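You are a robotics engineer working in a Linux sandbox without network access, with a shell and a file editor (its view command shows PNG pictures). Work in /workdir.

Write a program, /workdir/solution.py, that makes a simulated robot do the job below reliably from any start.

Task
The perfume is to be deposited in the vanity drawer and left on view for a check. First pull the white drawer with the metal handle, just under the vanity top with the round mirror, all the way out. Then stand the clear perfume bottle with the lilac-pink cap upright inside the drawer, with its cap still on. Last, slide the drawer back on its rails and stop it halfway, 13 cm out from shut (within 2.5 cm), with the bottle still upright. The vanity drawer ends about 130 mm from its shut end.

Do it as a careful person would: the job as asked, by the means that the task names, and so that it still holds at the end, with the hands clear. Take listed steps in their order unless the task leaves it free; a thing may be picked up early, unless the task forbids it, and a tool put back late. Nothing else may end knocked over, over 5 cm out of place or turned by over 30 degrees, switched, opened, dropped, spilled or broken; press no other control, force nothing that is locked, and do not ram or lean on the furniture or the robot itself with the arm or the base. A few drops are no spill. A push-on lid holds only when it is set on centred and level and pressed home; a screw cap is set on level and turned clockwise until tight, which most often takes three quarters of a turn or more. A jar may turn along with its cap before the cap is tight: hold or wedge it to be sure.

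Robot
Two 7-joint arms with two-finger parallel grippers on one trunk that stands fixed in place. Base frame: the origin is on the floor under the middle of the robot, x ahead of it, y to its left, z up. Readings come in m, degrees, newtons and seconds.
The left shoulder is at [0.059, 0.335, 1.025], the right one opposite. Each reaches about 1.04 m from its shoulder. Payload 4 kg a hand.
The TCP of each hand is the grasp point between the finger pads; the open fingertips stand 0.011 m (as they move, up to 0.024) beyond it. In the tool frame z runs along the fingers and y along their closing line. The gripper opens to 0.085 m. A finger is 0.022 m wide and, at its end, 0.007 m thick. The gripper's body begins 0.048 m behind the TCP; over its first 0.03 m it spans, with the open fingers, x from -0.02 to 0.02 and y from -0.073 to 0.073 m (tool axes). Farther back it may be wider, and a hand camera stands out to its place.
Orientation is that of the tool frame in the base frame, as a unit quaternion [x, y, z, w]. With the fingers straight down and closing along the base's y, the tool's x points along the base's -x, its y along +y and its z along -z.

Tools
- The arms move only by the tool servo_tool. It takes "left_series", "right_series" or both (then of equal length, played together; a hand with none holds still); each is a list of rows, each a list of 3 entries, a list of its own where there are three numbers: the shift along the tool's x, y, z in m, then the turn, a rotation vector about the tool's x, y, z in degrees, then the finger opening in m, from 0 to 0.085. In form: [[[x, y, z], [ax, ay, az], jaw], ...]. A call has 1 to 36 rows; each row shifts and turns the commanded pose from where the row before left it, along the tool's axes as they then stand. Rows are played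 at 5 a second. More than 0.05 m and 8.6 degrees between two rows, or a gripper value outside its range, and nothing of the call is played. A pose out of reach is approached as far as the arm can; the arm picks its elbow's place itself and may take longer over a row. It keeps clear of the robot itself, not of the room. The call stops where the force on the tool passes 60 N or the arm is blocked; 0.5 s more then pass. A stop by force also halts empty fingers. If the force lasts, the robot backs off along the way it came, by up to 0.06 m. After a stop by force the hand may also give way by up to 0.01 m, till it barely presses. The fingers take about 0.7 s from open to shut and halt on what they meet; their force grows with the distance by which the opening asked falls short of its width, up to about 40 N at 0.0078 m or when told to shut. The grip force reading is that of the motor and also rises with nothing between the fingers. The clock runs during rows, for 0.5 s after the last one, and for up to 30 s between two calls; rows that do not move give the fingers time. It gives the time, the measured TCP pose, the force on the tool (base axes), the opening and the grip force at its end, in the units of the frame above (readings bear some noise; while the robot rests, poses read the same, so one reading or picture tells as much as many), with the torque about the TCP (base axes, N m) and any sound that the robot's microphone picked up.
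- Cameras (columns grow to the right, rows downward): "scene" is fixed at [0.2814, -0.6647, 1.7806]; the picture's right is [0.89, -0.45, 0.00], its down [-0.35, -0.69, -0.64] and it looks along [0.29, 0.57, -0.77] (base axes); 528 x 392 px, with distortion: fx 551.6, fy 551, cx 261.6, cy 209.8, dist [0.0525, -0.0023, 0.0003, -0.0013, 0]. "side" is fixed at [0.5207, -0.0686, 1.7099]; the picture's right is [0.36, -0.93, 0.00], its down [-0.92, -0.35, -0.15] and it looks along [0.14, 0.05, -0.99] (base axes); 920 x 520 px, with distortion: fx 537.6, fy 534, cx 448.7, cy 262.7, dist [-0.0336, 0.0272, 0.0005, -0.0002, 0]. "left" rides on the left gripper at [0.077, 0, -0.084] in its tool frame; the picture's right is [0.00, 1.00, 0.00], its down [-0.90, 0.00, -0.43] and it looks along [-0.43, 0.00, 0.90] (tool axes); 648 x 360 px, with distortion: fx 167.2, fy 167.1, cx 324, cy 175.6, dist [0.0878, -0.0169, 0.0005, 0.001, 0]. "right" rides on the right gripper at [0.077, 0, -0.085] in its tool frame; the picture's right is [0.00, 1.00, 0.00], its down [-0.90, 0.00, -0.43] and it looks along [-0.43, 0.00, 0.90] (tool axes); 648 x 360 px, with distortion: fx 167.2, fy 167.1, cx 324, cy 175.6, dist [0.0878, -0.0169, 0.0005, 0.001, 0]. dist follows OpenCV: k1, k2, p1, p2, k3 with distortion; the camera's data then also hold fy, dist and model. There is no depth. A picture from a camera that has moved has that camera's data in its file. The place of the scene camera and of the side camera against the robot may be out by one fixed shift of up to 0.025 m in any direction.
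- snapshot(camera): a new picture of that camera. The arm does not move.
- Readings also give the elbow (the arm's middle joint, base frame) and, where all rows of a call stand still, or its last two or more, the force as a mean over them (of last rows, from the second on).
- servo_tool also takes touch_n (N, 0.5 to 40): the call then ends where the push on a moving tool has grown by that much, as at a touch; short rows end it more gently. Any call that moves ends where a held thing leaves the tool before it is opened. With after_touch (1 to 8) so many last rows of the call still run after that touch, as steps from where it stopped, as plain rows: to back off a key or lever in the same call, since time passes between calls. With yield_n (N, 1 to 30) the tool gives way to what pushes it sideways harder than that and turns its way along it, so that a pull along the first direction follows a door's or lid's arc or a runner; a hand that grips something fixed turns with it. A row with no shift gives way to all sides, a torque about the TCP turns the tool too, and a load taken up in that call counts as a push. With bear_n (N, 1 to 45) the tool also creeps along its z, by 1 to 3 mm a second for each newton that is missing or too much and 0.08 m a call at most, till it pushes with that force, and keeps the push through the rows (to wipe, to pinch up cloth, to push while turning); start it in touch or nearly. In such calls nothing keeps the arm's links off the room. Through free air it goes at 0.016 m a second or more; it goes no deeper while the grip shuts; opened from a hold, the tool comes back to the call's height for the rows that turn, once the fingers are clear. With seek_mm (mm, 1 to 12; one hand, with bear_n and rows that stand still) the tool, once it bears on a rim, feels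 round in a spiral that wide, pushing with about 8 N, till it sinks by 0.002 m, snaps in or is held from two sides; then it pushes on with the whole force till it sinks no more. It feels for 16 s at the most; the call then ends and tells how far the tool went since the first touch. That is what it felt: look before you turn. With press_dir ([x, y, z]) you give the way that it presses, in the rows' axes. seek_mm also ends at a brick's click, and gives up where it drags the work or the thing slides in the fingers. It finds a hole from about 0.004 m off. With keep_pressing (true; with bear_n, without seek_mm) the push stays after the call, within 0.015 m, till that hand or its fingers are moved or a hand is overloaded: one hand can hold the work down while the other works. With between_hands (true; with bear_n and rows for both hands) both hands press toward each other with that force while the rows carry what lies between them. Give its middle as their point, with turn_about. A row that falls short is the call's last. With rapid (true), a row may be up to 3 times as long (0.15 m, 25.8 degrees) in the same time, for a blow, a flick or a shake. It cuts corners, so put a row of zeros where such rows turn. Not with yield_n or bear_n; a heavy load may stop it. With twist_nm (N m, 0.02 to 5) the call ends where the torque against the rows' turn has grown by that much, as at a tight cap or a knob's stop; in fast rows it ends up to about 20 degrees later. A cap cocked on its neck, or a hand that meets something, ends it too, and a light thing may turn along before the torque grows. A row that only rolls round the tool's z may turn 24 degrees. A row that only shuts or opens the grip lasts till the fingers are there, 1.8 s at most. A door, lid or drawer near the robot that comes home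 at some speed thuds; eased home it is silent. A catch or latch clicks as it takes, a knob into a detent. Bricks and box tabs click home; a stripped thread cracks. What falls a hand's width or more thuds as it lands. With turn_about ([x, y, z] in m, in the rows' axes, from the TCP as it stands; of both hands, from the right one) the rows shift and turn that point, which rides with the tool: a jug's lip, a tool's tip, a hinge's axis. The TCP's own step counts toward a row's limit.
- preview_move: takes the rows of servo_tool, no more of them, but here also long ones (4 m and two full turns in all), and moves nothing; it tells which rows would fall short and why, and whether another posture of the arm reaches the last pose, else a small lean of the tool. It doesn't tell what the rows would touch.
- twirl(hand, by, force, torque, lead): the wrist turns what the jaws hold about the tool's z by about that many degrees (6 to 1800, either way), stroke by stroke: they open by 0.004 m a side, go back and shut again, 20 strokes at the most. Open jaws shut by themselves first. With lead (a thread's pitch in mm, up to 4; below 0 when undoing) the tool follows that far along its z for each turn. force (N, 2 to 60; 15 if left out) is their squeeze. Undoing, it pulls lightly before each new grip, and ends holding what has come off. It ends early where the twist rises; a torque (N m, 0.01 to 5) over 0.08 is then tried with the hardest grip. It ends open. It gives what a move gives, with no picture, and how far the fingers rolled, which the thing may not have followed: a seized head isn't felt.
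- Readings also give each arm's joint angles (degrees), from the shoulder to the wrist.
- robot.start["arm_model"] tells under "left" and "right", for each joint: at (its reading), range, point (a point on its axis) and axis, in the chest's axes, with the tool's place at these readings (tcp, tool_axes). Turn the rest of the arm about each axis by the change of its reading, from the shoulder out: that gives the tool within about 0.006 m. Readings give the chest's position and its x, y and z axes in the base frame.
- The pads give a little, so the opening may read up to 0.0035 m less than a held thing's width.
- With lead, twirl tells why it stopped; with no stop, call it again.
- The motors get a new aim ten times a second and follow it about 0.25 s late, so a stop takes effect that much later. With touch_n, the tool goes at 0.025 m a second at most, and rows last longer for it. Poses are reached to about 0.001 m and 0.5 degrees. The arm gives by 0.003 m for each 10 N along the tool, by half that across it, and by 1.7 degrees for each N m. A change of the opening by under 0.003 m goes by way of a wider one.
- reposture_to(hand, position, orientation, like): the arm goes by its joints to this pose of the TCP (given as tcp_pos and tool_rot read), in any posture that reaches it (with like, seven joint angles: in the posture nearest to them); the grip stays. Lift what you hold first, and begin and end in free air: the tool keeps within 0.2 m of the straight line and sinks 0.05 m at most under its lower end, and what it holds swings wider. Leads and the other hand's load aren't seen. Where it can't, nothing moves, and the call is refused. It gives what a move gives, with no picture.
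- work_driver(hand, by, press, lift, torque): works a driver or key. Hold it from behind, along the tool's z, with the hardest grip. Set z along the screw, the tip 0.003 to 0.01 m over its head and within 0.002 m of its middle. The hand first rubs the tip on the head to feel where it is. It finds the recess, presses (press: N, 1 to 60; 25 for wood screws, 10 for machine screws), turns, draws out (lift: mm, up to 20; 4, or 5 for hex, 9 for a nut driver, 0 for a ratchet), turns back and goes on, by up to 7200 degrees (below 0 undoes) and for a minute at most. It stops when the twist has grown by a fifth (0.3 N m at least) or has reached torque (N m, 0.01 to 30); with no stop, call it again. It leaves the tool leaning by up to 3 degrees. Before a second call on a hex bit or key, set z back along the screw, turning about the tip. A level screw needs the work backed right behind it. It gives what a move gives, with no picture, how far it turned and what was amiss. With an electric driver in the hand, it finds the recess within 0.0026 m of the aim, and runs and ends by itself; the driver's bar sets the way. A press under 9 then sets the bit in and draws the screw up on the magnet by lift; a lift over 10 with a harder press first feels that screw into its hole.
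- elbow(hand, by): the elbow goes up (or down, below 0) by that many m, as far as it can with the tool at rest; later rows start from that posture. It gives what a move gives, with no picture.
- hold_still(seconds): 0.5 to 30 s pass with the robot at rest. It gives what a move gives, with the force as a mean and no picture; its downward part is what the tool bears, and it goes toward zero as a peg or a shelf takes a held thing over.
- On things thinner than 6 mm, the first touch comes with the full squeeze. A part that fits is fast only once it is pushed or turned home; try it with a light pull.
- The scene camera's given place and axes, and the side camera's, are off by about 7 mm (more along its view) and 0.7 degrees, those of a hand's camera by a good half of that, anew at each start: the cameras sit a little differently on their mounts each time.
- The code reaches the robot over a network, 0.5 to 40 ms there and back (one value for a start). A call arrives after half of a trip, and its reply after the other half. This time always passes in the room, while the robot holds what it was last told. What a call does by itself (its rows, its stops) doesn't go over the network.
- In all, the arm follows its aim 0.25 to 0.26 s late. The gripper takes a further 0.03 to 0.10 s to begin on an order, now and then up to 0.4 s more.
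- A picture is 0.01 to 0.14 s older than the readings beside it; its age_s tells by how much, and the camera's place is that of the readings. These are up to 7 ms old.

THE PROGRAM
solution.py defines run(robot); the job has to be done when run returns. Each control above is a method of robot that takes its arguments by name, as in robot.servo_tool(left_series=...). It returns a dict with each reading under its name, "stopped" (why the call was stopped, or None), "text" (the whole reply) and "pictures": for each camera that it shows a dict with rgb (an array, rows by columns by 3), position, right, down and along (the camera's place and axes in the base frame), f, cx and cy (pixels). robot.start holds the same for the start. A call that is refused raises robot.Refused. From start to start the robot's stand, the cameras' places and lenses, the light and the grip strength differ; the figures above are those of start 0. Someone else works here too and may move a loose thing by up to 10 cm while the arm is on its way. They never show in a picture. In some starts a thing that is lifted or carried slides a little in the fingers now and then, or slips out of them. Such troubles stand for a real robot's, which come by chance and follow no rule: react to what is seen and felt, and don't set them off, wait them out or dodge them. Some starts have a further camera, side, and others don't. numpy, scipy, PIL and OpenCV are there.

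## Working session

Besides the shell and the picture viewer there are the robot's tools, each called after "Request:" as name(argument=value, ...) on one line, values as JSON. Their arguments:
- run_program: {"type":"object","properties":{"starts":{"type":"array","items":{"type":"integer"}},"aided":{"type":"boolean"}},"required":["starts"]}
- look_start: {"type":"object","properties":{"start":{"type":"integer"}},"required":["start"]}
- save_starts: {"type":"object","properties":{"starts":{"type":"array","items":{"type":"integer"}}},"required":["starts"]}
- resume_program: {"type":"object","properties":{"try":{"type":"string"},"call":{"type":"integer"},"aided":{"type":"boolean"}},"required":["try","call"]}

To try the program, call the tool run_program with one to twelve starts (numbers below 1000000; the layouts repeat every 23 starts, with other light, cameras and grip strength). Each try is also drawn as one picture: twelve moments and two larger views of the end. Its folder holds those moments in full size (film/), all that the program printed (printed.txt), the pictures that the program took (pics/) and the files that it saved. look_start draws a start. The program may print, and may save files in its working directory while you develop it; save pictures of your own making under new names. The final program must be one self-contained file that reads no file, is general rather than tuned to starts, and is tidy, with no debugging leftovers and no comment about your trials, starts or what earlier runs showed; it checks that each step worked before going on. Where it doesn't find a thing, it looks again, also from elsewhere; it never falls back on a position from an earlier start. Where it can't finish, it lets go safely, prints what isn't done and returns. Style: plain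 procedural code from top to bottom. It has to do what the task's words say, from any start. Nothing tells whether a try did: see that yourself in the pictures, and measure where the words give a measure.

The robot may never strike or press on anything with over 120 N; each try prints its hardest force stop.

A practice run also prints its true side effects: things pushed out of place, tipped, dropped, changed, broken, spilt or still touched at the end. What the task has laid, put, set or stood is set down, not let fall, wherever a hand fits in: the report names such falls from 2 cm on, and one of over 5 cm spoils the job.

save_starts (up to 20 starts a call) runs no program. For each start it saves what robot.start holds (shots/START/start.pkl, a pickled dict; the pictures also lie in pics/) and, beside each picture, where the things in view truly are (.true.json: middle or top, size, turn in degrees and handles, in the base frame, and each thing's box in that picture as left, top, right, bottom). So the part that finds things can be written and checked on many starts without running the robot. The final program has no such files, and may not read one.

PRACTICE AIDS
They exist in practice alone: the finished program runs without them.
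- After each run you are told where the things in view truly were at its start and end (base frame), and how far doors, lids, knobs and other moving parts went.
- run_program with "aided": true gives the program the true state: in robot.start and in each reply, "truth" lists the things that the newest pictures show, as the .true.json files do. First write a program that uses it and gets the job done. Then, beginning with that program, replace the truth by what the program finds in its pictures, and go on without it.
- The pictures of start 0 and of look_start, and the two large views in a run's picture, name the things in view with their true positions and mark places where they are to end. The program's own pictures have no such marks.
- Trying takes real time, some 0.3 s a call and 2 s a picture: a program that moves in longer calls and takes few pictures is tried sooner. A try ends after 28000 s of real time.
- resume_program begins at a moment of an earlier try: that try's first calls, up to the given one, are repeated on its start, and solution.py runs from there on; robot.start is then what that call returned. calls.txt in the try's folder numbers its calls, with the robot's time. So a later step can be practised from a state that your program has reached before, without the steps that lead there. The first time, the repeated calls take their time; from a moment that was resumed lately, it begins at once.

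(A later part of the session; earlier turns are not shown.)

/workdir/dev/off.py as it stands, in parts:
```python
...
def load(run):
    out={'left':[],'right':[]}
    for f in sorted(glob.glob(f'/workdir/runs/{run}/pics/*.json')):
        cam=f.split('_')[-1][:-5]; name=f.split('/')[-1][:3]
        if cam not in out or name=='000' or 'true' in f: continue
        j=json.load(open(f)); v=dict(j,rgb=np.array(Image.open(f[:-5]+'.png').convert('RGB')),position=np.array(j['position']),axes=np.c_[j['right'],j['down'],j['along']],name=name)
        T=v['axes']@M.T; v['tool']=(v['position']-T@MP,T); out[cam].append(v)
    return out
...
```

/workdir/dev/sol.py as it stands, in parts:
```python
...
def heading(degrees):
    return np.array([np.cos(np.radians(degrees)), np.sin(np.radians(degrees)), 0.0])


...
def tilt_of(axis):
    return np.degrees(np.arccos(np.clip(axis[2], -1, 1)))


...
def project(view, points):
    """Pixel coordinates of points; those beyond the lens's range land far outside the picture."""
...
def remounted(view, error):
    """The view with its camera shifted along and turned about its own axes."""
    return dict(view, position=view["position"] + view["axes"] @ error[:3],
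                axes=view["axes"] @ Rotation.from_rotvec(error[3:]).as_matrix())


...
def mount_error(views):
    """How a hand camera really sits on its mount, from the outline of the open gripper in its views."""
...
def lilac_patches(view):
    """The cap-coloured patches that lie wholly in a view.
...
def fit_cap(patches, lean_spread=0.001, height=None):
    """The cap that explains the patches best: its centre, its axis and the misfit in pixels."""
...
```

Request:
run_program(starts=[300,301,302,303,304,305,306,307,308,309,310,311])

```text
start 300: the program ran to its end; ended at 92 s after 56 calls; force stops 0; side effects: none; picture: runs/017_start300/film.png
truly, at the start (base frame, m): vanity drawer middle [0.895, 0.197, 0.626], slid to 0.0 (shut 0.0, open 0.26); perfume bottle middle [0.859, 0.167, 0.788], turned -45.0 degrees; dropper teat middle [0.618, 0.303, 0.766], slid to -0.0 (shut 0.0, open 0.002); dropper teat middle [0.667, 0.255, 0.766], slid to -0.0 (shut 0.0, open 0.002); dropper teat middle [0.665, 0.257, 0.765], slid to -0.0 (shut 0.0, open 0.002); dropper teat middle [0.615, 0.305, 0.765], slid to -0.0 (shut 0.0, open 0.002); dropper teat middle [0.564, 0.33, 0.77], slid to -0.0 (shut 0.0, open 0.002); dropper teat middle [0.561, 0.333, 0.77], slid to -0.0 (shut 0.0, open 0.002); short dropper middle [0.642, 0.333, 0.765], turned -42.0 degrees; short dropper middle [0.692, 0.285, 0.765], turned -41.0 degrees; unused small amber bottle middle [0.69, 0.307, 0.784], turned 5.0 degrees; begun small amber bottle middle [0.633, 0.36, 0.784], turned -45.0 degrees; long dropper middle [0.607, 0.381, 0.763], turned -42.0 degrees; dropper teat middle [0.726, 0.21, 0.765], slid to -0.0 (shut 0.0, open 0.002); unused small amber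 bottle middle [0.741, 0.254, 0.784], turned 55.0 degrees; dropper teat middle [0.728, 0.208, 0.766], slid to -0.0 (shut 0.0, open 0.002)
truly, at the end (base frame, m): vanity drawer middle [0.804, 0.105, 0.626], slid to 0.1298 (shut 0.0, open 0.26); perfume bottle middle [0.737, 0.061, 0.614], turned -90.0 degrees; dropper teat middle [0.728, 0.208, 0.766], slid to -0.0 (shut 0.0, open 0.002); dropper teat middle [0.726, 0.21, 0.765], slid to -0.0 (shut 0.0, open 0.002); short dropper middle [0.755, 0.236, 0.765], turned -46.0 degrees; unused small amber bottle middle [0.741, 0.254, 0.784], turned 55.0 degrees; dropper teat middle [0.667, 0.255, 0.766], slid to -0.0 (shut 0.0, open 0.002); perfume cap middle [0.737, 0.061, 0.651], turned -90.0 degrees; short dropper middle [0.692, 0.285, 0.765], turned -41.0 degrees; unused small amber bottle middle [0.69, 0.307, 0.784], turned 5.0 degrees; short dropper middle [0.642, 0.333, 0.765], turned -42.0 degrees; begun small amber bottle middle [0.633, 0.36, 0.784], turned -45.0 degrees; long dropper middle [0.607, 0.381, 0.763], turned -42.0 degrees; large amber bottle middle [0.583, 0.42, 0.811], turned -45.0 degrees; dropper teat middle [0.937, -0.067, 0.885], slid to -0.0 (shut 0.0, open 0.002); labelled stock bottle's dropper middle [0.938, -0.068, 0.818], turned -50.0 degrees
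truly, parts that move: vanity drawer slides from 0 (shut) to 260 (open) mm: 0 at the start, 0 to 259.9 on the way, 129.8 at the end; dropper teat slides from 0 (shut) to 2 (open) mm: -0 at the start, -0 to -0 on the way, -0 at the end
Done: the perfume stands in the drawer, which is 129 mm out.

start 301: the program ran to its end; ended at 89 s after 56 calls; force stops 0; side effects: none; picture: runs/017_start301/film.png
truly, at the start (base frame, m): vanity drawer middle [0.86, 0.232, 0.626], slid to 0.0 (shut 0.0, open 0.26); perfume bottle middle [0.824, 0.202, 0.788], turned -45.0 degrees; dropper teat middle [0.529, 0.365, 0.77], slid to -0.0 (shut 0.0, open 0.002); dropper teat middle [0.526, 0.368, 0.77], slid to -0.0 (shut 0.0, open 0.002); dropper teat middle [0.583, 0.338, 0.766], slid to -0.0 (shut 0.0, open 0.002); dropper teat middle [0.632, 0.29, 0.766], slid to -0.0 (shut 0.0, open 0.002); short dropper middle [0.607, 0.368, 0.765], turned -42.0 degrees; short dropper middle [0.656, 0.32, 0.765], turned -41.0 degrees; long dropper middle [0.572, 0.416, 0.763], turned -42.0 degrees; begun small amber bottle middle [0.598, 0.395, 0.784], turned -45.0 degrees; unused small amber bottle middle [0.655, 0.342, 0.784], turned 5.0 degrees; dropper teat middle [0.693, 0.243, 0.766], slid to -0.0 (shut 0.0, open 0.002); large amber bottle middle [0.547, 0.455, 0.811], turned -45.0 degrees; unused small amber bottle middle [0.706, 0.289, 0.784], turned 55.0 degrees; short dropper middle [0.72, 0.271, 0.765], turned -46.0 degrees; perfume cap middle [0.824, 0.202, 0.825], turned -45.0 degrees
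truly, at the end (base frame, m): vanity drawer middle [0.766, 0.138, 0.626], slid to 0.1326 (shut 0.0, open 0.26); perfume bottle middle [0.703, 0.095, 0.614], turned -90.0 degrees; vanity drawer top [0.78, 0.154, 0.581], turned -45.0 degrees; dropper teat middle [0.693, 0.243, 0.766], slid to -0.0 (shut 0.0, open 0.002); dropper teat middle [0.691, 0.245, 0.765], slid to -0.0 (shut 0.0, open 0.002); short dropper middle [0.72, 0.271, 0.765], turned -46.0 degrees; unused small amber bottle middle [0.706, 0.289, 0.784], turned 55.0 degrees; dropper teat middle [0.632, 0.29, 0.766], slid to -0.0 (shut 0.0, open 0.002); perfume cap middle [0.703, 0.095, 0.651], turned -90.0 degrees; short dropper middle [0.656, 0.32, 0.765], turned -41.0 degrees; unused small amber bottle middle [0.655, 0.342, 0.784], turned 5.0 degrees; short dropper middle [0.607, 0.368, 0.765], turned -42.0 degrees; begun small amber bottle middle [0.598, 0.395, 0.784], turned -45.0 degrees; long dropper middle [0.572, 0.416, 0.763], turned -42.0 degrees; dropper teat middle [0.902, -0.032, 0.885], slid to -0.0 (shut 0.0, open 0.002); large amber bottle middle [0.547, 0.455, 0.811], turned -45.0 degrees
truly, parts that move: vanity drawer slides from 0 (shut) to 260 (open) mm: 0 at the start, 0 to 260 on the way, 132.6 at the end; dropper teat slides from 0 (shut) to 2 (open) mm: -0 at the start, -0 to -0 on the way, -0 at the end
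Done: the perfume stands in the drawer, which is 132 mm out.

start 302: the program ran to its end; ended at 93 s after 56 calls; force stops 0; side effects: none; picture: runs/017_start302/film.png
truly, at the start (base frame, m): vanity drawer middle [0.896, 0.126, 0.626], slid to 0.0 (shut 0.0, open 0.26); perfume bottle middle [0.859, 0.096, 0.788], turned -45.0 degrees; dropper teat middle [0.564, 0.259, 0.77], slid to -0.0 (shut 0.0, open 0.002); dropper teat middle [0.561, 0.262, 0.77], slid to -0.0 (shut 0.0, open 0.002); dropper teat middle [0.618, 0.232, 0.766], slid to -0.0 (shut 0.0, open 0.002); dropper teat middle [0.615, 0.234, 0.765], slid to -0.0 (shut 0.0, open 0.002); long dropper middle [0.607, 0.311, 0.763], turned -42.0 degrees; short dropper middle [0.643, 0.262, 0.765], turned -42.0 degrees; begun small amber bottle middle [0.633, 0.289, 0.784], turned -45.0 degrees; dropper teat middle [0.665, 0.186, 0.765], slid to -0.0 (shut 0.0, open 0.002); dropper teat middle [0.667, 0.184, 0.766], slid to -0.0 (shut 0.0, open 0.002); large amber bottle middle [0.583, 0.349, 0.811], turned -45.0 degrees; short dropper middle [0.692, 0.214, 0.765], turned -41.0 degrees; unused small amber bottle middle [0.69, 0.236, 0.784], turned 5.0 degrees; dropper teat middle [0.726, 0.14, 0.765], slid to -0.0 (shut 0.0, open 0.002); unused small amber bottle middle [0.741, 0.184, 0.784], turned 55.0 degrees
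truly, at the end (base frame, m): vanity drawer middle [0.803, 0.034, 0.626], slid to 0.1308 (shut 0.0, open 0.26); perfume bottle middle [0.738, -0.015, 0.614], turned -90.0 degrees; dropper teat middle [0.729, 0.137, 0.766], slid to -0.0 (shut 0.0, open 0.002); dropper teat middle [0.726, 0.14, 0.765], slid to -0.0 (shut 0.0, open 0.002); short dropper middle [0.755, 0.165, 0.765], turned -46.0 degrees; unused small amber bottle middle [0.741, 0.184, 0.784], turned 55.0 degrees; perfume cap middle [0.738, -0.015, 0.651], turned -90.0 degrees; dropper teat middle [0.667, 0.184, 0.766], slid to -0.0 (shut 0.0, open 0.002); short dropper middle [0.692, 0.214, 0.765], turned -41.0 degrees; unused small amber bottle middle [0.69, 0.236, 0.784], turned 5.0 degrees; dropper teat middle [0.618, 0.232, 0.766], slid to -0.0 (shut 0.0, open 0.002); short dropper middle [0.643, 0.262, 0.765], turned -42.0 degrees; begun small amber bottle middle [0.633, 0.289, 0.784], turned -45.0 degrees; dropper teat middle [0.564, 0.259, 0.77], slid to -0.0 (shut 0.0, open 0.002); long dropper middle [0.607, 0.311, 0.763], turned -42.0 degrees; dropper teat middle [0.937, -0.137, 0.885], slid to -0.0 (shut 0.0, open 0.002)
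truly, parts that move: vanity drawer slides from 0 (shut) to 260 (open) mm: 0 at the start, 0 to 259.8 on the way, 130.8 at the end; dropper teat slides from 0 (shut) to 2 (open) mm: -0 at the start, -0 to -0 on the way, -0 at the end; hair clip's sprung leg turns from 0 (shut) to 14 (open) degrees: -0 at the start, -0 to -0 on the way, -0 at the end
Done: the perfume stands in the drawer, which is 129 mm out.

start 303: the program ran to its end; ended at 93 s after 56 calls; force stops 0; side effects: none; picture: runs/017_start303/film.png
truly, at the start (base frame, m): vanity drawer middle [0.895, 0.197, 0.626], slid to 0.0 (shut 0.0, open 0.26); perfume bottle middle [0.859, 0.167, 0.788], turned -45.0 degrees; dropper teat middle [0.561, 0.333, 0.77], slid to -0.0 (shut 0.0, open 0.002); dropper teat middle [0.564, 0.33, 0.77], slid to -0.0 (shut 0.0, open 0.002); large amber bottle middle [0.583, 0.42, 0.811], turned -45.0 degrees; long dropper middle [0.607, 0.381, 0.763], turned -42.0 degrees; dropper teat middle [0.618, 0.303, 0.766], slid to -0.0 (shut 0.0, open 0.002); dropper teat middle [0.615, 0.305, 0.765], slid to -0.0 (shut 0.0, open 0.002); begun small amber bottle middle [0.633, 0.36, 0.784], turned -45.0 degrees; short dropper middle [0.642, 0.333, 0.765], turned -42.0 degrees; dropper teat middle [0.665, 0.257, 0.765], slid to -0.0 (shut 0.0, open 0.002); dropper teat middle [0.667, 0.255, 0.766], slid to -0.0 (shut 0.0, open 0.002); unused small amber bottle middle [0.69, 0.307, 0.784], turned 5.0 degrees; short dropper middle [0.692, 0.285, 0.765], turned -41.0 degrees; hair clip's sprung leg middle [0.646, 0.579, 1.083], turned to -0.0 degrees (shut 0.0, open 14.0); hair clip middle [0.646, 0.578, 1.083], turned -49.0 degrees
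truly, at the end (base frame, m): vanity drawer middle [0.802, 0.103, 0.626], slid to 0.1327 (shut 0.0, open 0.26); perfume bottle middle [0.735, 0.058, 0.614], turned -90.0 degrees; dropper teat middle [0.728, 0.208, 0.766], slid to -0.0 (shut 0.0, open 0.002); dropper teat middle [0.726, 0.21, 0.765], slid to -0.0 (shut 0.0, open 0.002); short dropper middle [0.755, 0.236, 0.765], turned -46.0 degrees; unused small amber bottle middle [0.741, 0.254, 0.784], turned 55.0 degrees; perfume cap middle [0.735, 0.058, 0.651], turned -90.0 degrees; dropper teat middle [0.667, 0.255, 0.766], slid to -0.0 (shut 0.0, open 0.002); dropper teat middle [0.665, 0.257, 0.765], slid to -0.0 (shut 0.0, open 0.002); short dropper middle [0.692, 0.285, 0.765], turned -41.0 degrees; unused small amber bottle middle [0.69, 0.307, 0.784], turned 5.0 degrees; dropper teat middle [0.618, 0.303, 0.766], slid to -0.0 (shut 0.0, open 0.002); dropper teat middle [0.615, 0.305, 0.765], slid to -0.0 (shut 0.0, open 0.002); short dropper middle [0.642, 0.333, 0.765], turned -42.0 degrees; begun small amber bottle middle [0.633, 0.36, 0.784], turned -45.0 degrees; dropper teat middle [0.564, 0.33, 0.77], slid to -0.0 (shut 0.0, open 0.002)
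truly, parts that move: vanity drawer slides from 0 (shut) to 260 (open) mm: 0 at the start, 0 to 259.9 on the way, 132.7 at the end; dropper teat slides from 0 (shut) to 2 (open) mm: -0 at the start, -0 to -0 on the way, -0 at the end; hair clip's sprung leg turns from 0 (shut) to 14 (open) degrees: -0 at the start, -0 to -0 on the way, -0 at the end
Done: the perfume stands in the drawer, which is 132 mm out.

start 304: the program ran to its end; ended at 92 s after 56 calls; force stops 0; side effects: none; picture: runs/017_start304/film.png
truly, at the start (base frame, m): vanity drawer middle [0.86, 0.232, 0.626], slid to 0.0 (shut 0.0, open 0.26); perfume bottle middle [0.824, 0.202, 0.788], turned -45.0 degrees; dropper teat middle [0.529, 0.365, 0.77], slid to -0.0 (shut 0.0, open 0.002); dropper teat middle [0.526, 0.368, 0.77], slid to -0.0 (shut 0.0, open 0.002); dropper teat middle [0.583, 0.338, 0.766], slid to -0.0 (shut 0.0, open 0.002); dropper teat middle [0.632, 0.29, 0.766], slid to -0.0 (shut 0.0, open 0.002); dropper teat middle [0.629, 0.292, 0.765], slid to -0.0 (shut 0.0, open 0.002); short dropper middle [0.607, 0.368, 0.765], turned -42.0 degrees; long dropper middle [0.572, 0.417, 0.763], turned -42.0 degrees; begun small amber bottle middle [0.598, 0.395, 0.784], turned -45.0 degrees; short dropper middle [0.656, 0.32, 0.765], turned -41.0 degrees; large amber bottle middle [0.547, 0.455, 0.811], turned -45.0 degrees; unused small amber bottle middle [0.655, 0.342, 0.784], turned 5.0 degrees; dropper teat middle [0.691, 0.246, 0.765], slid to -0.0 (shut 0.0, open 0.002); dropper teat middle [0.693, 0.243, 0.766], slid to -0.0 (shut 0.0, open 0.002); unused small amber bottle middle [0.706, 0.29, 0.784], turned 55.0 degrees
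truly, at the end (base frame, m): vanity drawer middle [0.767, 0.139, 0.626], slid to 0.1322 (shut 0.0, open 0.26); perfume bottle middle [0.704, 0.095, 0.614], turned -90.0 degrees; vanity drawer top [0.78, 0.155, 0.581], turned -45.0 degrees; dropper teat middle [0.693, 0.243, 0.766], slid to -0.0 (shut 0.0, open 0.002); dropper teat middle [0.691, 0.246, 0.765], slid to -0.0 (shut 0.0, open 0.002); short dropper middle [0.72, 0.271, 0.765], turned -46.0 degrees; unused small amber bottle middle [0.706, 0.29, 0.784], turned 55.0 degrees; dropper teat middle [0.632, 0.29, 0.766], slid to -0.0 (shut 0.0, open 0.002); dropper teat middle [0.629, 0.292, 0.765], slid to -0.0 (shut 0.0, open 0.002); perfume cap middle [0.704, 0.095, 0.651], turned -90.0 degrees; short dropper middle [0.656, 0.32, 0.765], turned -41.0 degrees; unused small amber bottle middle [0.655, 0.342, 0.784], turned 5.0 degrees; dropper teat middle [0.583, 0.338, 0.766], slid to -0.0 (shut 0.0, open 0.002); short dropper middle [0.607, 0.368, 0.765], turned -42.0 degrees; begun small amber bottle middle [0.598, 0.395, 0.784], turned -45.0 degrees; long dropper middle [0.572, 0.417, 0.763], turned -42.0 degrees
truly, parts that move: vanity drawer slides from 0 (shut) to 260 (open) mm: 0 at the start, 0 to 260 on the way, 132.2 at the end; dropper teat slides from 0 (shut) to 2 (open) mm: -0 at the start, -0 to -0 on the way, -0 at the end
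Done: the perfume stands in the drawer, which is 131 mm out.

start 305: the program ran to its end; ended at 91 s after 56 calls; force stops 0; side effects: none; picture: runs/017_start305/film.png
truly, at the start (base frame, m): vanity drawer middle [0.896, 0.126, 0.626], slid to 0.0 (shut 0.0, open 0.26); perfume bottle middle [0.859, 0.096, 0.788], turned -45.0 degrees; dropper teat middle [0.564, 0.259, 0.77], slid to -0.0 (shut 0.0, open 0.002); dropper teat middle [0.561, 0.262, 0.77], slid to -0.0 (shut 0.0, open 0.002); large amber bottle middle [0.583, 0.349, 0.811], turned -45.0 degrees; begun small amber bottle middle [0.633, 0.289, 0.784], turned -45.0 degrees; long dropper middle [0.607, 0.311, 0.763], turned -42.0 degrees; dropper teat middle [0.618, 0.232, 0.766], slid to -0.0 (shut 0.0, open 0.002); dropper teat middle [0.615, 0.234, 0.765], slid to -0.0 (shut 0.0, open 0.002); short dropper middle [0.643, 0.262, 0.765], turned -42.0 degrees; unused small amber bottle middle [0.69, 0.236, 0.784], turned 5.0 degrees; dropper teat middle [0.665, 0.186, 0.765], slid to -0.0 (shut 0.0, open 0.002); dropper teat middle [0.667, 0.184, 0.766], slid to -0.0 (shut 0.0, open 0.002); short dropper middle [0.692, 0.214, 0.765], turned -41.0 degrees; unused small amber bottle middle [0.741, 0.184, 0.784], turned 55.0 degrees; dropper teat middle [0.726, 0.14, 0.765], slid to -0.0 (shut 0.0, open 0.002)
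truly, at the end (base frame, m): vanity drawer middle [0.804, 0.034, 0.626], slid to 0.1297 (shut 0.0, open 0.26); perfume bottle middle [0.74, -0.013, 0.614], turned -90.0 degrees; vanity drawer top [0.817, 0.051, 0.581], turned -45.0 degrees; dropper teat middle [0.729, 0.137, 0.766], slid to -0.0 (shut 0.0, open 0.002); dropper teat middle [0.726, 0.14, 0.765], slid to -0.0 (shut 0.0, open 0.002); short dropper middle [0.755, 0.165, 0.765], turned -46.0 degrees; unused small amber bottle middle [0.741, 0.184, 0.784], turned 55.0 degrees; dropper teat middle [0.667, 0.184, 0.766], slid to -0.0 (shut 0.0, open 0.002); perfume cap middle [0.74, -0.013, 0.651], turned -90.0 degrees; short dropper middle [0.692, 0.214, 0.765], turned -41.0 degrees; unused small amber bottle middle [0.69, 0.236, 0.784], turned 5.0 degrees; dropper teat middle [0.618, 0.232, 0.766], slid to -0.0 (shut 0.0, open 0.002); short dropper middle [0.643, 0.262, 0.765], turned -42.0 degrees; begun small amber bottle middle [0.633, 0.289, 0.784], turned -45.0 degrees; dropper teat middle [0.564, 0.259, 0.77], slid to -0.0 (shut 0.0, open 0.002); long dropper middle [0.607, 0.311, 0.763], turned -42.0 degrees
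truly, parts that move: vanity drawer slides from 0 (shut) to 260 (open) mm: 0 at the start, 0 to 259.9 on the way, 129.7 at the end; dropper teat slides from 0 (shut) to 2 (open) mm: -0 at the start, -0 to -0 on the way, -0 at the end
Done: the perfume stands in the drawer, which is 128 mm out.

start 306: the program ran to its end; ended at 103 s after 72 calls; force stops 0; side effects: none; picture: runs/017_start306/film.png
truly, at the start (base frame, m): vanity drawer middle [0.895, 0.197, 0.626], slid to 0.0 (shut 0.0, open 0.26); perfume bottle middle [0.859, 0.167, 0.788], turned -45.0 degrees; dropper teat middle [0.564, 0.33, 0.77], slid to -0.0 (shut 0.0, open 0.002); dropper teat middle [0.561, 0.333, 0.77], slid to -0.0 (shut 0.0, open 0.002); dropper teat middle [0.618, 0.303, 0.766], slid to -0.0 (shut 0.0, open 0.002); dropper teat middle [0.615, 0.305, 0.765], slid to -0.0 (shut 0.0, open 0.002); long dropper middle [0.607, 0.381, 0.763], turned -42.0 degrees; short dropper middle [0.642, 0.333, 0.765], turned -42.0 degrees; dropper teat middle [0.667, 0.255, 0.766], slid to -0.0 (shut 0.0, open 0.002); dropper teat middle [0.665, 0.257, 0.765], slid to -0.0 (shut 0.0, open 0.002); begun small amber bottle middle [0.633, 0.36, 0.784], turned -45.0 degrees; large amber bottle middle [0.583, 0.42, 0.811], turned -45.0 degrees; short dropper middle [0.692, 0.285, 0.765], turned -41.0 degrees; unused small amber bottle middle [0.69, 0.307, 0.784], turned 5.0 degrees; dropper teat middle [0.726, 0.21, 0.765], slid to -0.0 (shut 0.0, open 0.002); dropper teat middle [0.728, 0.208, 0.766], slid to -0.0 (shut 0.0, open 0.002)
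truly, at the end (base frame, m): vanity drawer middle [0.803, 0.105, 0.626], slid to 0.1304 (shut 0.0, open 0.26); perfume bottle middle [0.741, 0.061, 0.614], turned -90.0 degrees; vanity drawer top [0.816, 0.121, 0.581], turned -45.0 degrees; perfume cap middle [0.741, 0.061, 0.651], turned -90.0 degrees; dropper teat middle [0.728, 0.208, 0.766], slid to -0.0 (shut 0.0, open 0.002); dropper teat middle [0.726, 0.21, 0.765], slid to -0.0 (shut 0.0, open 0.002); short dropper middle [0.755, 0.236, 0.765], turned -46.0 degrees; dropper teat middle [0.667, 0.255, 0.766], slid to -0.0 (shut 0.0, open 0.002); dropper teat middle [0.665, 0.257, 0.765], slid to -0.0 (shut 0.0, open 0.002); unused small amber bottle middle [0.741, 0.254, 0.784], turned 55.0 degrees; short dropper middle [0.692, 0.285, 0.765], turned -41.0 degrees; dropper teat middle [0.937, -0.067, 0.885], slid to -0.0 (shut 0.0, open 0.002); labelled stock bottle's dropper middle [0.938, -0.068, 0.818], turned -50.0 degrees; large labelled serum bottle middle [0.938, -0.068, 0.811], turned -50.0 degrees; unused small amber bottle middle [0.69, 0.307, 0.784], turned 5.0 degrees; dropper teat middle [0.618, 0.303, 0.766], slid to -0.0 (shut 0.0, open 0.002)
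truly, parts that move: vanity drawer slides from 0 (shut) to 260 (open) mm: 0 at the start, 0 to 259.9 on the way, 130.4 at the end; dropper teat slides from 0 (shut) to 2 (open) mm: -0 at the start, -0 to -0 on the way, -0 at the end
Done: the perfume stands in the drawer, which is 128 mm out.

start 307: the program ran to its end; ended at 92 s after 56 calls; force stops 0; side effects: none; picture: runs/017_start307/film.png
truly, at the start (base frame, m): vanity drawer middle [0.86, 0.232, 0.626], slid to 0.0 (shut 0.0, open 0.26); perfume bottle middle [0.824, 0.202, 0.788], turned -45.0 degrees; dropper teat middle [0.526, 0.368, 0.77], slid to -0.0 (shut 0.0, open 0.002); dropper teat middle [0.529, 0.365, 0.77], slid to -0.0 (shut 0.0, open 0.002); large amber bottle middle [0.547, 0.455, 0.811], turned -45.0 degrees; dropper teat middle [0.583, 0.338, 0.766], slid to -0.0 (shut 0.0, open 0.002); dropper teat middle [0.58, 0.34, 0.765], slid to -0.0 (shut 0.0, open 0.002); long dropper middle [0.572, 0.417, 0.763], turned -42.0 degrees; begun small amber bottle middle [0.598, 0.395, 0.784], turned -45.0 degrees; short dropper middle [0.607, 0.368, 0.765], turned -42.0 degrees; dropper teat middle [0.629, 0.292, 0.765], slid to -0.0 (shut 0.0, open 0.002); dropper teat middle [0.632, 0.29, 0.766], slid to -0.0 (shut 0.0, open 0.002); unused small amber bottle middle [0.655, 0.342, 0.784], turned 5.0 degrees; short dropper middle [0.656, 0.32, 0.765], turned -41.0 degrees; unused small amber bottle middle [0.706, 0.29, 0.784], turned 55.0 degrees; dropper teat middle [0.691, 0.246, 0.765], slid to -0.0 (shut 0.0, open 0.002)
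truly, at the end (base frame, m): vanity drawer middle [0.767, 0.139, 0.626], slid to 0.1312 (shut 0.0, open 0.26); perfume bottle middle [0.703, 0.095, 0.614], turned -90.0 degrees; dropper teat middle [0.693, 0.243, 0.766], slid to -0.0 (shut 0.0, open 0.002); dropper teat middle [0.691, 0.246, 0.765], slid to -0.0 (shut 0.0, open 0.002); short dropper middle [0.72, 0.271, 0.765], turned -46.0 degrees; unused small amber bottle middle [0.706, 0.29, 0.784], turned 55.0 degrees; dropper teat middle [0.632, 0.29, 0.766], slid to -0.0 (shut 0.0, open 0.002); perfume cap middle [0.703, 0.095, 0.651], turned -90.0 degrees; dropper teat middle [0.629, 0.292, 0.765], slid to -0.0 (shut 0.0, open 0.002); short dropper middle [0.656, 0.32, 0.765], turned -41.0 degrees; unused small amber bottle middle [0.655, 0.342, 0.784], turned 5.0 degrees; dropper teat middle [0.583, 0.338, 0.766], slid to -0.0 (shut 0.0, open 0.002); dropper teat middle [0.58, 0.34, 0.765], slid to -0.0 (shut 0.0, open 0.002); short dropper middle [0.607, 0.368, 0.765], turned -42.0 degrees; begun small amber bottle middle [0.598, 0.395, 0.784], turned -45.0 degrees; dropper teat middle [0.529, 0.365, 0.77], slid to -0.0 (shut 0.0, open 0.002)
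truly, parts that move: vanity drawer slides from 0 (shut) to 260 (open) mm: 0 at the start, 0 to 259.9 on the way, 131.2 at the end; dropper teat slides from 0 (shut) to 2 (open) mm: -0 at the start, -0 to -0 on the way, -0 at the end
Done: the perfume stands in the drawer, which is 130 mm out.

start 308: the program ran to its end; ended at 92 s after 56 calls; force stops 0; side effects: none; picture: runs/017_start308/film.png
truly, at the start (base frame, m): vanity drawer middle [0.896, 0.126, 0.626], slid to 0.0 (shut 0.0, open 0.26); perfume bottle middle [0.859, 0.096, 0.788], turned -45.0 degrees; dropper teat middle [0.564, 0.259, 0.77], slid to -0.0 (shut 0.0, open 0.002); dropper teat middle [0.561, 0.262, 0.77], slid to -0.0 (shut 0.0, open 0.002); dropper teat middle [0.618, 0.232, 0.766], slid to -0.0 (shut 0.0, open 0.002); dropper teat middle [0.615, 0.234, 0.765], slid to -0.0 (shut 0.0, open 0.002); long dropper middle [0.607, 0.311, 0.763], turned -42.0 degrees; short dropper middle [0.643, 0.262, 0.765], turned -42.0 degrees; large amber bottle middle [0.583, 0.349, 0.811], turned -45.0 degrees; begun small amber bottle middle [0.633, 0.289, 0.784], turned -45.0 degrees; dropper teat middle [0.665, 0.186, 0.765], slid to -0.0 (shut 0.0, open 0.002); dropper teat middle [0.667, 0.184, 0.766], slid to -0.0 (shut 0.0, open 0.002); short dropper middle [0.692, 0.214, 0.765], turned -41.0 degrees; unused small amber bottle middle [0.69, 0.236, 0.784], turned 5.0 degrees; unused small amber bottle middle [0.741, 0.184, 0.784], turned 55.0 degrees; dropper teat middle [0.726, 0.14, 0.765], slid to -0.0 (shut 0.0, open 0.002)
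truly, at the end (base frame, m): vanity drawer middle [0.802, 0.033, 0.626], slid to 0.1316 (shut 0.0, open 0.26); perfume bottle middle [0.738, -0.013, 0.614], turned -90.0 degrees; dropper teat middle [0.729, 0.137, 0.766], slid to -0.0 (shut 0.0, open 0.002); dropper teat middle [0.726, 0.14, 0.765], slid to -0.0 (shut 0.0, open 0.002); short dropper middle [0.755, 0.165, 0.765], turned -46.0 degrees; unused small amber bottle middle [0.741, 0.184, 0.784], turned 55.0 degrees; perfume cap middle [0.738, -0.013, 0.651], turned -90.0 degrees; dropper teat middle [0.667, 0.184, 0.766], slid to -0.0 (shut 0.0, open 0.002); short dropper middle [0.692, 0.214, 0.765], turned -41.0 degrees; unused small amber bottle middle [0.69, 0.236, 0.784], turned 5.0 degrees; short dropper middle [0.643, 0.262, 0.765], turned -42.0 degrees; begun small amber bottle middle [0.633, 0.289, 0.784], turned -45.0 degrees; long dropper middle [0.607, 0.311, 0.763], turned -42.0 degrees; large amber bottle middle [0.583, 0.349, 0.811], turned -45.0 degrees; dropper teat middle [0.937, -0.137, 0.885], slid to -0.0 (shut 0.0, open 0.002); labelled stock bottle's dropper middle [0.938, -0.139, 0.818], turned -50.0 degrees
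truly, parts that move: vanity drawer slides from 0 (shut) to 260 (open) mm: 0 at the start, 0 to 259.8 on the way, 131.6 at the end; dropper teat slides from 0 (shut) to 2 (open) mm: -0 at the start, -0 to -0 on the way, -0 at the end; hair clip's sprung leg turns from 0 (shut) to 14 (open) degrees: -0 at the start, -0 to -0 on the way, -0 at the end
Done: the perfume stands in the drawer, which is 132 mm out.

start 309: the program ran to its end; ended at 93 s after 56 calls; force stops 0; side effects: none; picture: runs/017_start309/film.png
truly, at the start (base frame, m): vanity drawer middle [0.895, 0.197, 0.626], slid to 0.0 (shut 0.0, open 0.26); perfume bottle middle [0.859, 0.167, 0.788], turned -45.0 degrees; dropper teat middle [0.564, 0.33, 0.77], slid to -0.0 (shut 0.0, open 0.002); dropper teat middle [0.561, 0.333, 0.77], slid to -0.0 (shut 0.0, open 0.002); dropper teat middle [0.618, 0.303, 0.766], slid to -0.0 (shut 0.0, open 0.002); dropper teat middle [0.615, 0.305, 0.765], slid to -0.0 (shut 0.0, open 0.002); long dropper middle [0.607, 0.381, 0.763], turned -42.0 degrees; short dropper middle [0.642, 0.333, 0.765], turned -42.0 degrees; large amber bottle middle [0.583, 0.42, 0.811], turned -45.0 degrees; dropper teat middle [0.665, 0.257, 0.765], slid to -0.0 (shut 0.0, open 0.002); dropper teat middle [0.667, 0.255, 0.766], slid to -0.0 (shut 0.0, open 0.002); begun small amber bottle middle [0.633, 0.36, 0.784], turned -45.0 degrees; short dropper middle [0.692, 0.285, 0.765], turned -41.0 degrees; unused small amber bottle middle [0.69, 0.307, 0.784], turned 5.0 degrees; dropper teat middle [0.726, 0.21, 0.765], slid to -0.0 (shut 0.0, open 0.002); dropper teat middle [0.728, 0.208, 0.766], slid to -0.0 (shut 0.0, open 0.002)
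truly, at the end (base frame, m): vanity drawer middle [0.803, 0.104, 0.626], slid to 0.131 (shut 0.0, open 0.26); perfume bottle middle [0.737, 0.058, 0.614], turned -90.0 degrees; dropper teat middle [0.728, 0.208, 0.766], slid to -0.0 (shut 0.0, open 0.002); dropper teat middle [0.726, 0.21, 0.765], slid to -0.0 (shut 0.0, open 0.002); short dropper middle [0.755, 0.236, 0.765], turned -46.0 degrees; unused small amber bottle middle [0.741, 0.254, 0.784], turned 55.0 degrees; dropper teat middle [0.667, 0.255, 0.766], slid to -0.0 (shut 0.0, open 0.002); perfume cap middle [0.737, 0.058, 0.651], turned -90.0 degrees; dropper teat middle [0.665, 0.257, 0.765], slid to -0.0 (shut 0.0, open 0.002); short dropper middle [0.692, 0.285, 0.765], turned -41.0 degrees; unused small amber bottle middle [0.69, 0.307, 0.784], turned 5.0 degrees; begun small amber bottle middle [0.633, 0.36, 0.784], turned -45.0 degrees; large amber bottle middle [0.583, 0.42, 0.811], turned -45.0 degrees; dropper teat middle [0.937, -0.067, 0.885], slid to -0.0 (shut 0.0, open 0.002); dropper teat middle [0.94, -0.07, 0.885], slid to -0.0 (shut 0.0, open 0.002); labelled stock bottle's dropper middle [0.938, -0.068, 0.818], turned -50.0 degrees
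truly, parts that move: vanity drawer slides from 0 (shut) to 260 (open) mm: 0 at the start, 0 to 259.8 on the way, 131 at the end; dropper teat slides from 0 (shut) to 2 (open) mm: -0 at the start, -0 to -0 on the way, -0 at the end
Done: the perfume stands in the drawer, which is 130 mm out.

start 310: the program ran to its end; ended at 95 s after 56 calls; force stops 0; side effects: none; picture: runs/017_start310/film.png
truly, at the start (base frame, m): vanity drawer middle [0.86, 0.232, 0.626], slid to 0.0 (shut 0.0, open 0.26); perfume bottle middle [0.824, 0.202, 0.788], turned -45.0 degrees; dropper teat middle [0.529, 0.365, 0.77], slid to -0.0 (shut 0.0, open 0.002); dropper teat middle [0.526, 0.368, 0.77], slid to -0.0 (shut 0.0, open 0.002); large amber bottle middle [0.547, 0.455, 0.811], turned -45.0 degrees; long dropper middle [0.572, 0.417, 0.763], turned -42.0 degrees; dropper teat middle [0.583, 0.338, 0.766], slid to -0.0 (shut 0.0, open 0.002); begun small amber bottle middle [0.598, 0.395, 0.784], turned -45.0 degrees; dropper teat middle [0.58, 0.34, 0.765], slid to -0.0 (shut 0.0, open 0.002); short dropper middle [0.607, 0.368, 0.765], turned -42.0 degrees; unused small amber bottle middle [0.655, 0.342, 0.784], turned 5.0 degrees; dropper teat middle [0.629, 0.292, 0.765], slid to -0.0 (shut 0.0, open 0.002); dropper teat middle [0.632, 0.29, 0.766], slid to -0.0 (shut 0.0, open 0.002); short dropper middle [0.656, 0.32, 0.765], turned -41.0 degrees; unused small amber bottle middle [0.706, 0.29, 0.784], turned 55.0 degrees; dropper teat middle [0.691, 0.246, 0.765], slid to -0.0 (shut 0.0, open 0.002)
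truly, at the end (base frame, m): vanity drawer middle [0.768, 0.14, 0.626], slid to 0.1303 (shut 0.0, open 0.26); perfume bottle middle [0.704, 0.096, 0.614], turned -90.0 degrees; dropper teat middle [0.693, 0.243, 0.766], slid to -0.0 (shut 0.0, open 0.002); short dropper middle [0.72, 0.271, 0.765], turned -46.0 degrees; unused small amber bottle middle [0.706, 0.29, 0.784], turned 55.0 degrees; dropper teat middle [0.632, 0.29, 0.766], slid to -0.0 (shut 0.0, open 0.002); perfume cap middle [0.704, 0.096, 0.651], turned -90.0 degrees; short dropper middle [0.656, 0.32, 0.765], turned -41.0 degrees; unused small amber bottle middle [0.655, 0.342, 0.784], turned 5.0 degrees; dropper teat middle [0.583, 0.338, 0.766], slid to -0.0 (shut 0.0, open 0.002); short dropper middle [0.607, 0.368, 0.765], turned -42.0 degrees; begun small amber bottle middle [0.598, 0.395, 0.784], turned -45.0 degrees; dropper teat middle [0.529, 0.365, 0.77], slid to -0.0 (shut 0.0, open 0.002); dropper teat middle [0.526, 0.368, 0.77], slid to -0.0 (shut 0.0, open 0.002); long dropper middle [0.572, 0.417, 0.763], turned -42.0 degrees; large amber bottle middle [0.547, 0.455, 0.811], turned -45.0 degrees
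truly, parts that move: vanity drawer slides from 0 (shut) to 260 (open) mm: 0 at the start, 0 to 259.9 on the way, 130.3 at the end; dropper teat slides from 0 (shut) to 2 (open) mm: -0 at the start, -0 to -0 on the way, -0 at the end
Done: the perfume stands in the drawer, which is 130 mm out.

start 311: the program ran to its end; ended at 94 s after 56 calls; force stops 0; side effects: none; picture: runs/017_start311/film.png
truly, at the start (base frame, m): vanity drawer middle [0.896, 0.126, 0.626], slid to 0.0 (shut 0.0, open 0.26); perfume bottle middle [0.859, 0.096, 0.788], turned -45.0 degrees; dropper teat middle [0.564, 0.259, 0.77], slid to -0.0 (shut 0.0, open 0.002); dropper teat middle [0.561, 0.262, 0.77], slid to -0.0 (shut 0.0, open 0.002); dropper teat middle [0.618, 0.232, 0.766], slid to -0.0 (shut 0.0, open 0.002); dropper teat middle [0.615, 0.234, 0.765], slid to -0.0 (shut 0.0, open 0.002); long dropper middle [0.607, 0.311, 0.763], turned -42.0 degrees; short dropper middle [0.643, 0.262, 0.765], turned -42.0 degrees; begun small amber bottle middle [0.633, 0.289, 0.784], turned -45.0 degrees; dropper teat middle [0.665, 0.186, 0.765], slid to -0.0 (shut 0.0, open 0.002); dropper teat middle [0.667, 0.184, 0.766], slid to -0.0 (shut 0.0, open 0.002); large amber bottle middle [0.583, 0.349, 0.811], turned -45.0 degrees; unused small amber bottle middle [0.69, 0.236, 0.784], turned 5.0 degrees; short dropper middle [0.692, 0.214, 0.765], turned -41.0 degrees; unused small amber bottle middle [0.741, 0.184, 0.784], turned 55.0 degrees; dropper teat middle [0.726, 0.14, 0.765], slid to -0.0 (shut 0.0, open 0.002)
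truly, at the end (base frame, m): vanity drawer middle [0.803, 0.034, 0.626], slid to 0.1302 (shut 0.0, open 0.26); perfume bottle middle [0.738, -0.008, 0.614], turned -90.0 degrees; dropper teat middle [0.729, 0.137, 0.766], slid to -0.0 (shut 0.0, open 0.002); dropper teat middle [0.726, 0.14, 0.765], slid to -0.0 (shut 0.0, open 0.002); short dropper middle [0.755, 0.165, 0.765], turned -46.0 degrees; unused small amber bottle middle [0.741, 0.184, 0.784], turned 55.0 degrees; dropper teat middle [0.667, 0.184, 0.766], slid to -0.0 (shut 0.0, open 0.002); perfume cap middle [0.738, -0.008, 0.651], turned -90.0 degrees; short dropper middle [0.692, 0.214, 0.765], turned -41.0 degrees; unused small amber bottle middle [0.69, 0.236, 0.784], turned 5.0 degrees; dropper teat middle [0.618, 0.232, 0.766], slid to -0.0 (shut 0.0, open 0.002); short dropper middle [0.643, 0.262, 0.765], turned -42.0 degrees; begun small amber bottle middle [0.633, 0.289, 0.784], turned -45.0 degrees; long dropper middle [0.607, 0.311, 0.763], turned -42.0 degrees; large amber bottle middle [0.583, 0.349, 0.811], turned -45.0 degrees; dropper teat middle [0.937, -0.137, 0.885], slid to -0.0 (shut 0.0, open 0.002)
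truly, parts that move: vanity drawer slides from 0 (shut) to 260 (open) mm: 0 at the start, 0 to 259.9 on the way, 130.2 at the end; dropper teat slides from 0 (shut) to 2 (open) mm: -0 at the start, -0 to -0 on the way, -0 at the end; hair clip's sprung leg turns from 0 (shut) to 14 (open) degrees: -0 at the start, -0 to -0 on the way, -0 at the end
Done: the perfume stands in the drawer, which is 128 mm out.
```

```bash
cd /workdir; cut -c1-170 runs/017_start306/calls.txt | sed -n 28,75p; ls runs/017_start306/pics | grep png | tr '\n' ' '; echo; cut -c1-170 runs/017_start305/calls.txt | sed -n 28,60p
```

```text
28 48.0 s snapshot
29 53.0 s servo_tool
30 53.0 s snapshot
31 53.8 s servo_tool
32 55.7 s servo_tool
33 56.8 s servo_tool
34 56.8 s snapshot
35 58.1 s servo_tool
36 58.1 s snapshot
37 60.9 s servo_tool
38 60.9 s snapshot
39 62.7 s servo_tool
40 62.7 s snapshot
41 68.1 s servo_tool
42 68.1 s snapshot
43 69.7 s servo_tool
44 73.4 s servo_tool
45 74.9 s servo_tool
46 76.8 s servo_tool
47 76.8 s snapshot
48 78.1 s servo_tool
49 78.2 s snapshot
50 79.4 s servo_tool
51 79.4 s snapshot
52 81.4 s servo_tool
53 81.4 s snapshot
54 82.9 s servo_tool
55 82.9 s snapshot
56 84.9 s servo_tool
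57 84.9 s snapshot
58 86.5 s servo_tool
59 86.5 s snapshot
60 92.4 s servo_tool
61 94.1 s servo_tool
62 95.4 s servo_tool
63 98.2 s servo_tool
64 98.2 s snapshot
65 99.5 s servo_tool
66 99.5 s snapshot
67 100.5 s servo_tool
68 100.5 s snapshot
69 101.9 s servo_tool
70 101.9 s snapshot
71 103.3 s servo_tool
72 103.3 s snapshot
000_left.png 000_right.png 000_scene.png 000_side.png 006_left.png 008_left.png 011_left.png 015_right.png 017_right.png 019_right.png 029_left.png 031_left.png 034_left.png 037_left.png 041_left.png 044_left.png 046_left.png 048_left.png 051_left.png 057_left.png 059_left.png 062_left.png 064_left.png 066_left.png 069_left.png 071_left.png 078_left.png 080_left.png 082_left.png 084_left.png 086_left.png 
28 48.1 s snapshot
29 53.2 s servo_tool
30 53.2 s snapshot
31 54.0 s servo_tool
32 56.0 s servo_tool
33 57.0 s servo_tool
34 57.1 s snapshot
35 58.7 s servo_tool
36 58.7 s snapshot
37 61.7 s servo_tool
38 61.7 s snapshot
39 63.5 s servo_tool
40 63.6 s snapshot
41 69.0 s servo_tool
42 69.0 s snapshot
43 70.7 s servo_tool
44 74.4 s servo_tool
45 75.9 s servo_tool
46 77.8 s servo_tool
47 77.9 s snapshot
48 79.2 s servo_tool
49 79.3 s snapshot
50 85.2 s servo_tool
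51 87.4 s servo_tool
52 88.5 s servo_tool
53 89.6 s servo_tool
54 89.6 s snapshot
55 91.0 s servo_tool
56 91.0 s snapshot
```

View /workdir/runs/017_start306/film.png

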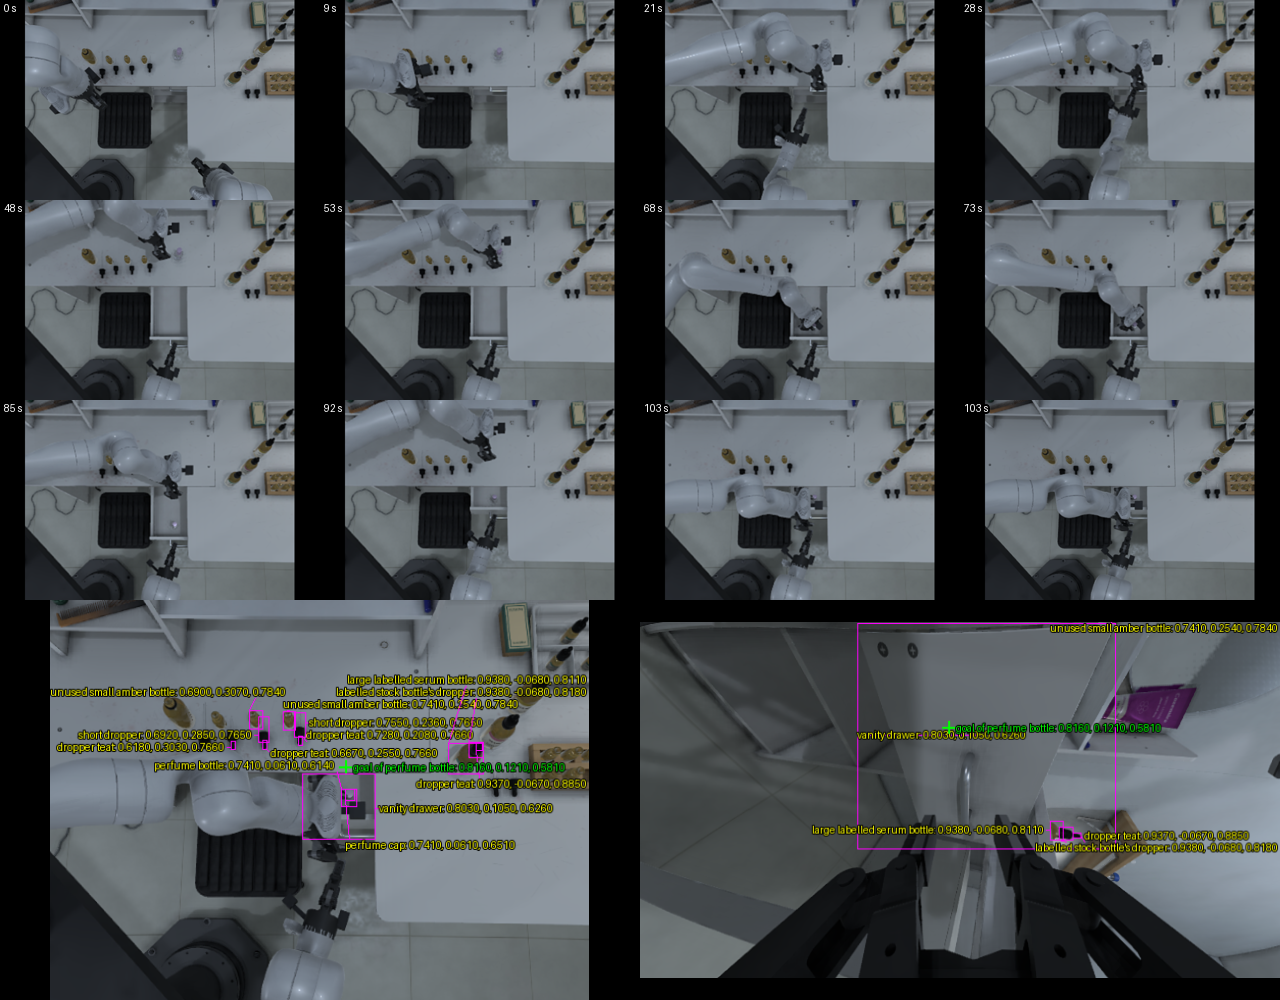

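View /workdir/runs/017_start311/film.png

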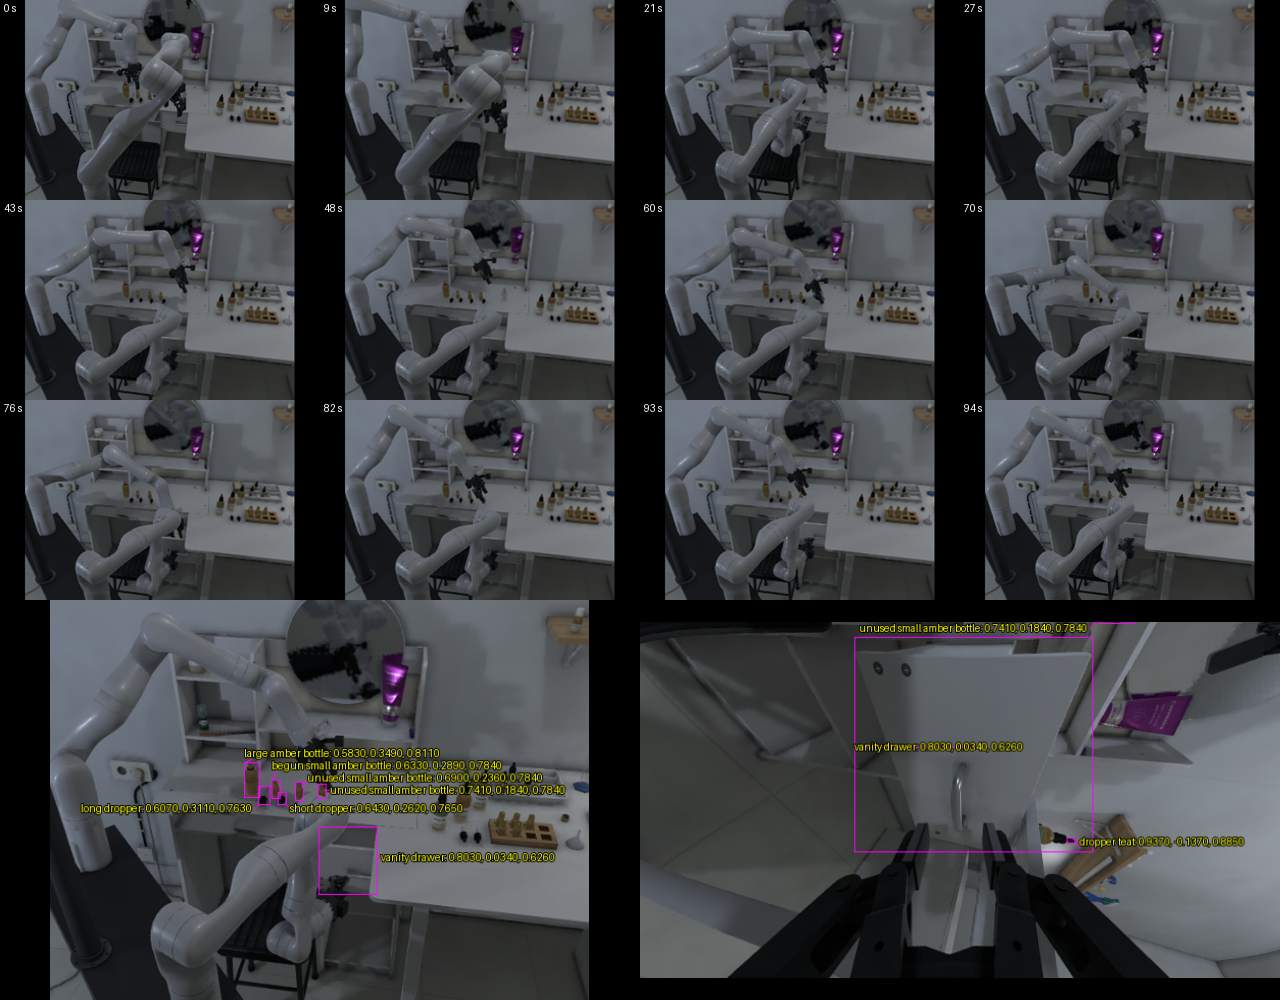

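```bash
cd /workdir/dev; cat > q1.py <<'E'
from off import *
import sys
run=sys.argv[1]
V=load(run); L=V['left']; e=mount_error(L[:3]); L=[remounted(v,e) for v in L]
T=[v for v in L if v['name']>='057']
ims=[]
for i,v in enumerate(T):
    P=lilac_patches(v)
    print(v['name'],v['tool'][0],[(p['size'],p['middle'].round(),round(p['clear'].mean(),2)) for p in P])
    if i:
        fits=[fit_cap(ps,1.0) for ps in itertools.product(lilac_patches(T[i-1]),P)]
        for f in fits: print('     ',f['centre'],round(tilt_of(f['axis']),1),round(f['misfit'],2))
    c=np.array([0.741,0.061,0.651])+(0 if v['name']>='078' else 0.13*heading(-135))
    x,y=project(v,c).round().astype(int)
    im=cv2.copyMakeBorder(v['rgb'][:,:,::-1],40,40,40,40,0)[max(y,0):max(y,0)+80,max(x,0):max(x,0)+80]
    ims.append(cv2.resize(im,(320,320),interpolation=cv2.INTER_NEAREST))
cv2.imwrite('m3.png',np.vstack([np.hstack(ims[i:i+4]) for i in (0,4,8)]))
E
python q1.py 017_start306
```

```text
057 [0.5567 0.0044 0.9038] [(134, array([303., 160.]), np.float64(0.62))]
059 [0.6508 0.0975 0.9055] []
062 [0.6548 0.1862 0.9035] [(233, array([400., 133.]), np.float64(0.62)), (158, array([392., 138.]), np.float64(0.67))]
064 [0.5697 0.1036 0.9025] []
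066 [0.6482 0.0107 0.9055] []
069 [0.7495 0.0677 0.906 ] [(215, array([392., 204.]), np.float64(0.62))]
071 [0.8309 0.1817 0.9052] [(727, array([457., 193.]), np.float64(1.0))]
      [ 0.6491 -0.0342  0.6494] 4.2 0.41
078 [0.6091 0.05   0.9044] [(353, array([278., 163.]), np.float64(0.96))]
      [0.7101 0.0386 0.7689] 20.5 6.24
080 [0.6973 0.1457 0.9034] []
082 [0.6556 0.1868 0.9051] [(154, array([336., 132.]), np.float64(0.46))]
084 [0.5725 0.1024 0.9043] [(392, array([285., 133.]), np.float64(1.0))]
      [0.7363 0.0602 0.674 ] 34.6 0.31
086 [0.6481 0.0123 0.9061] [(339, array([278., 187.]), np.float64(1.0))]
      [0.7421 0.0594 0.6511] 5.1 0.28
```

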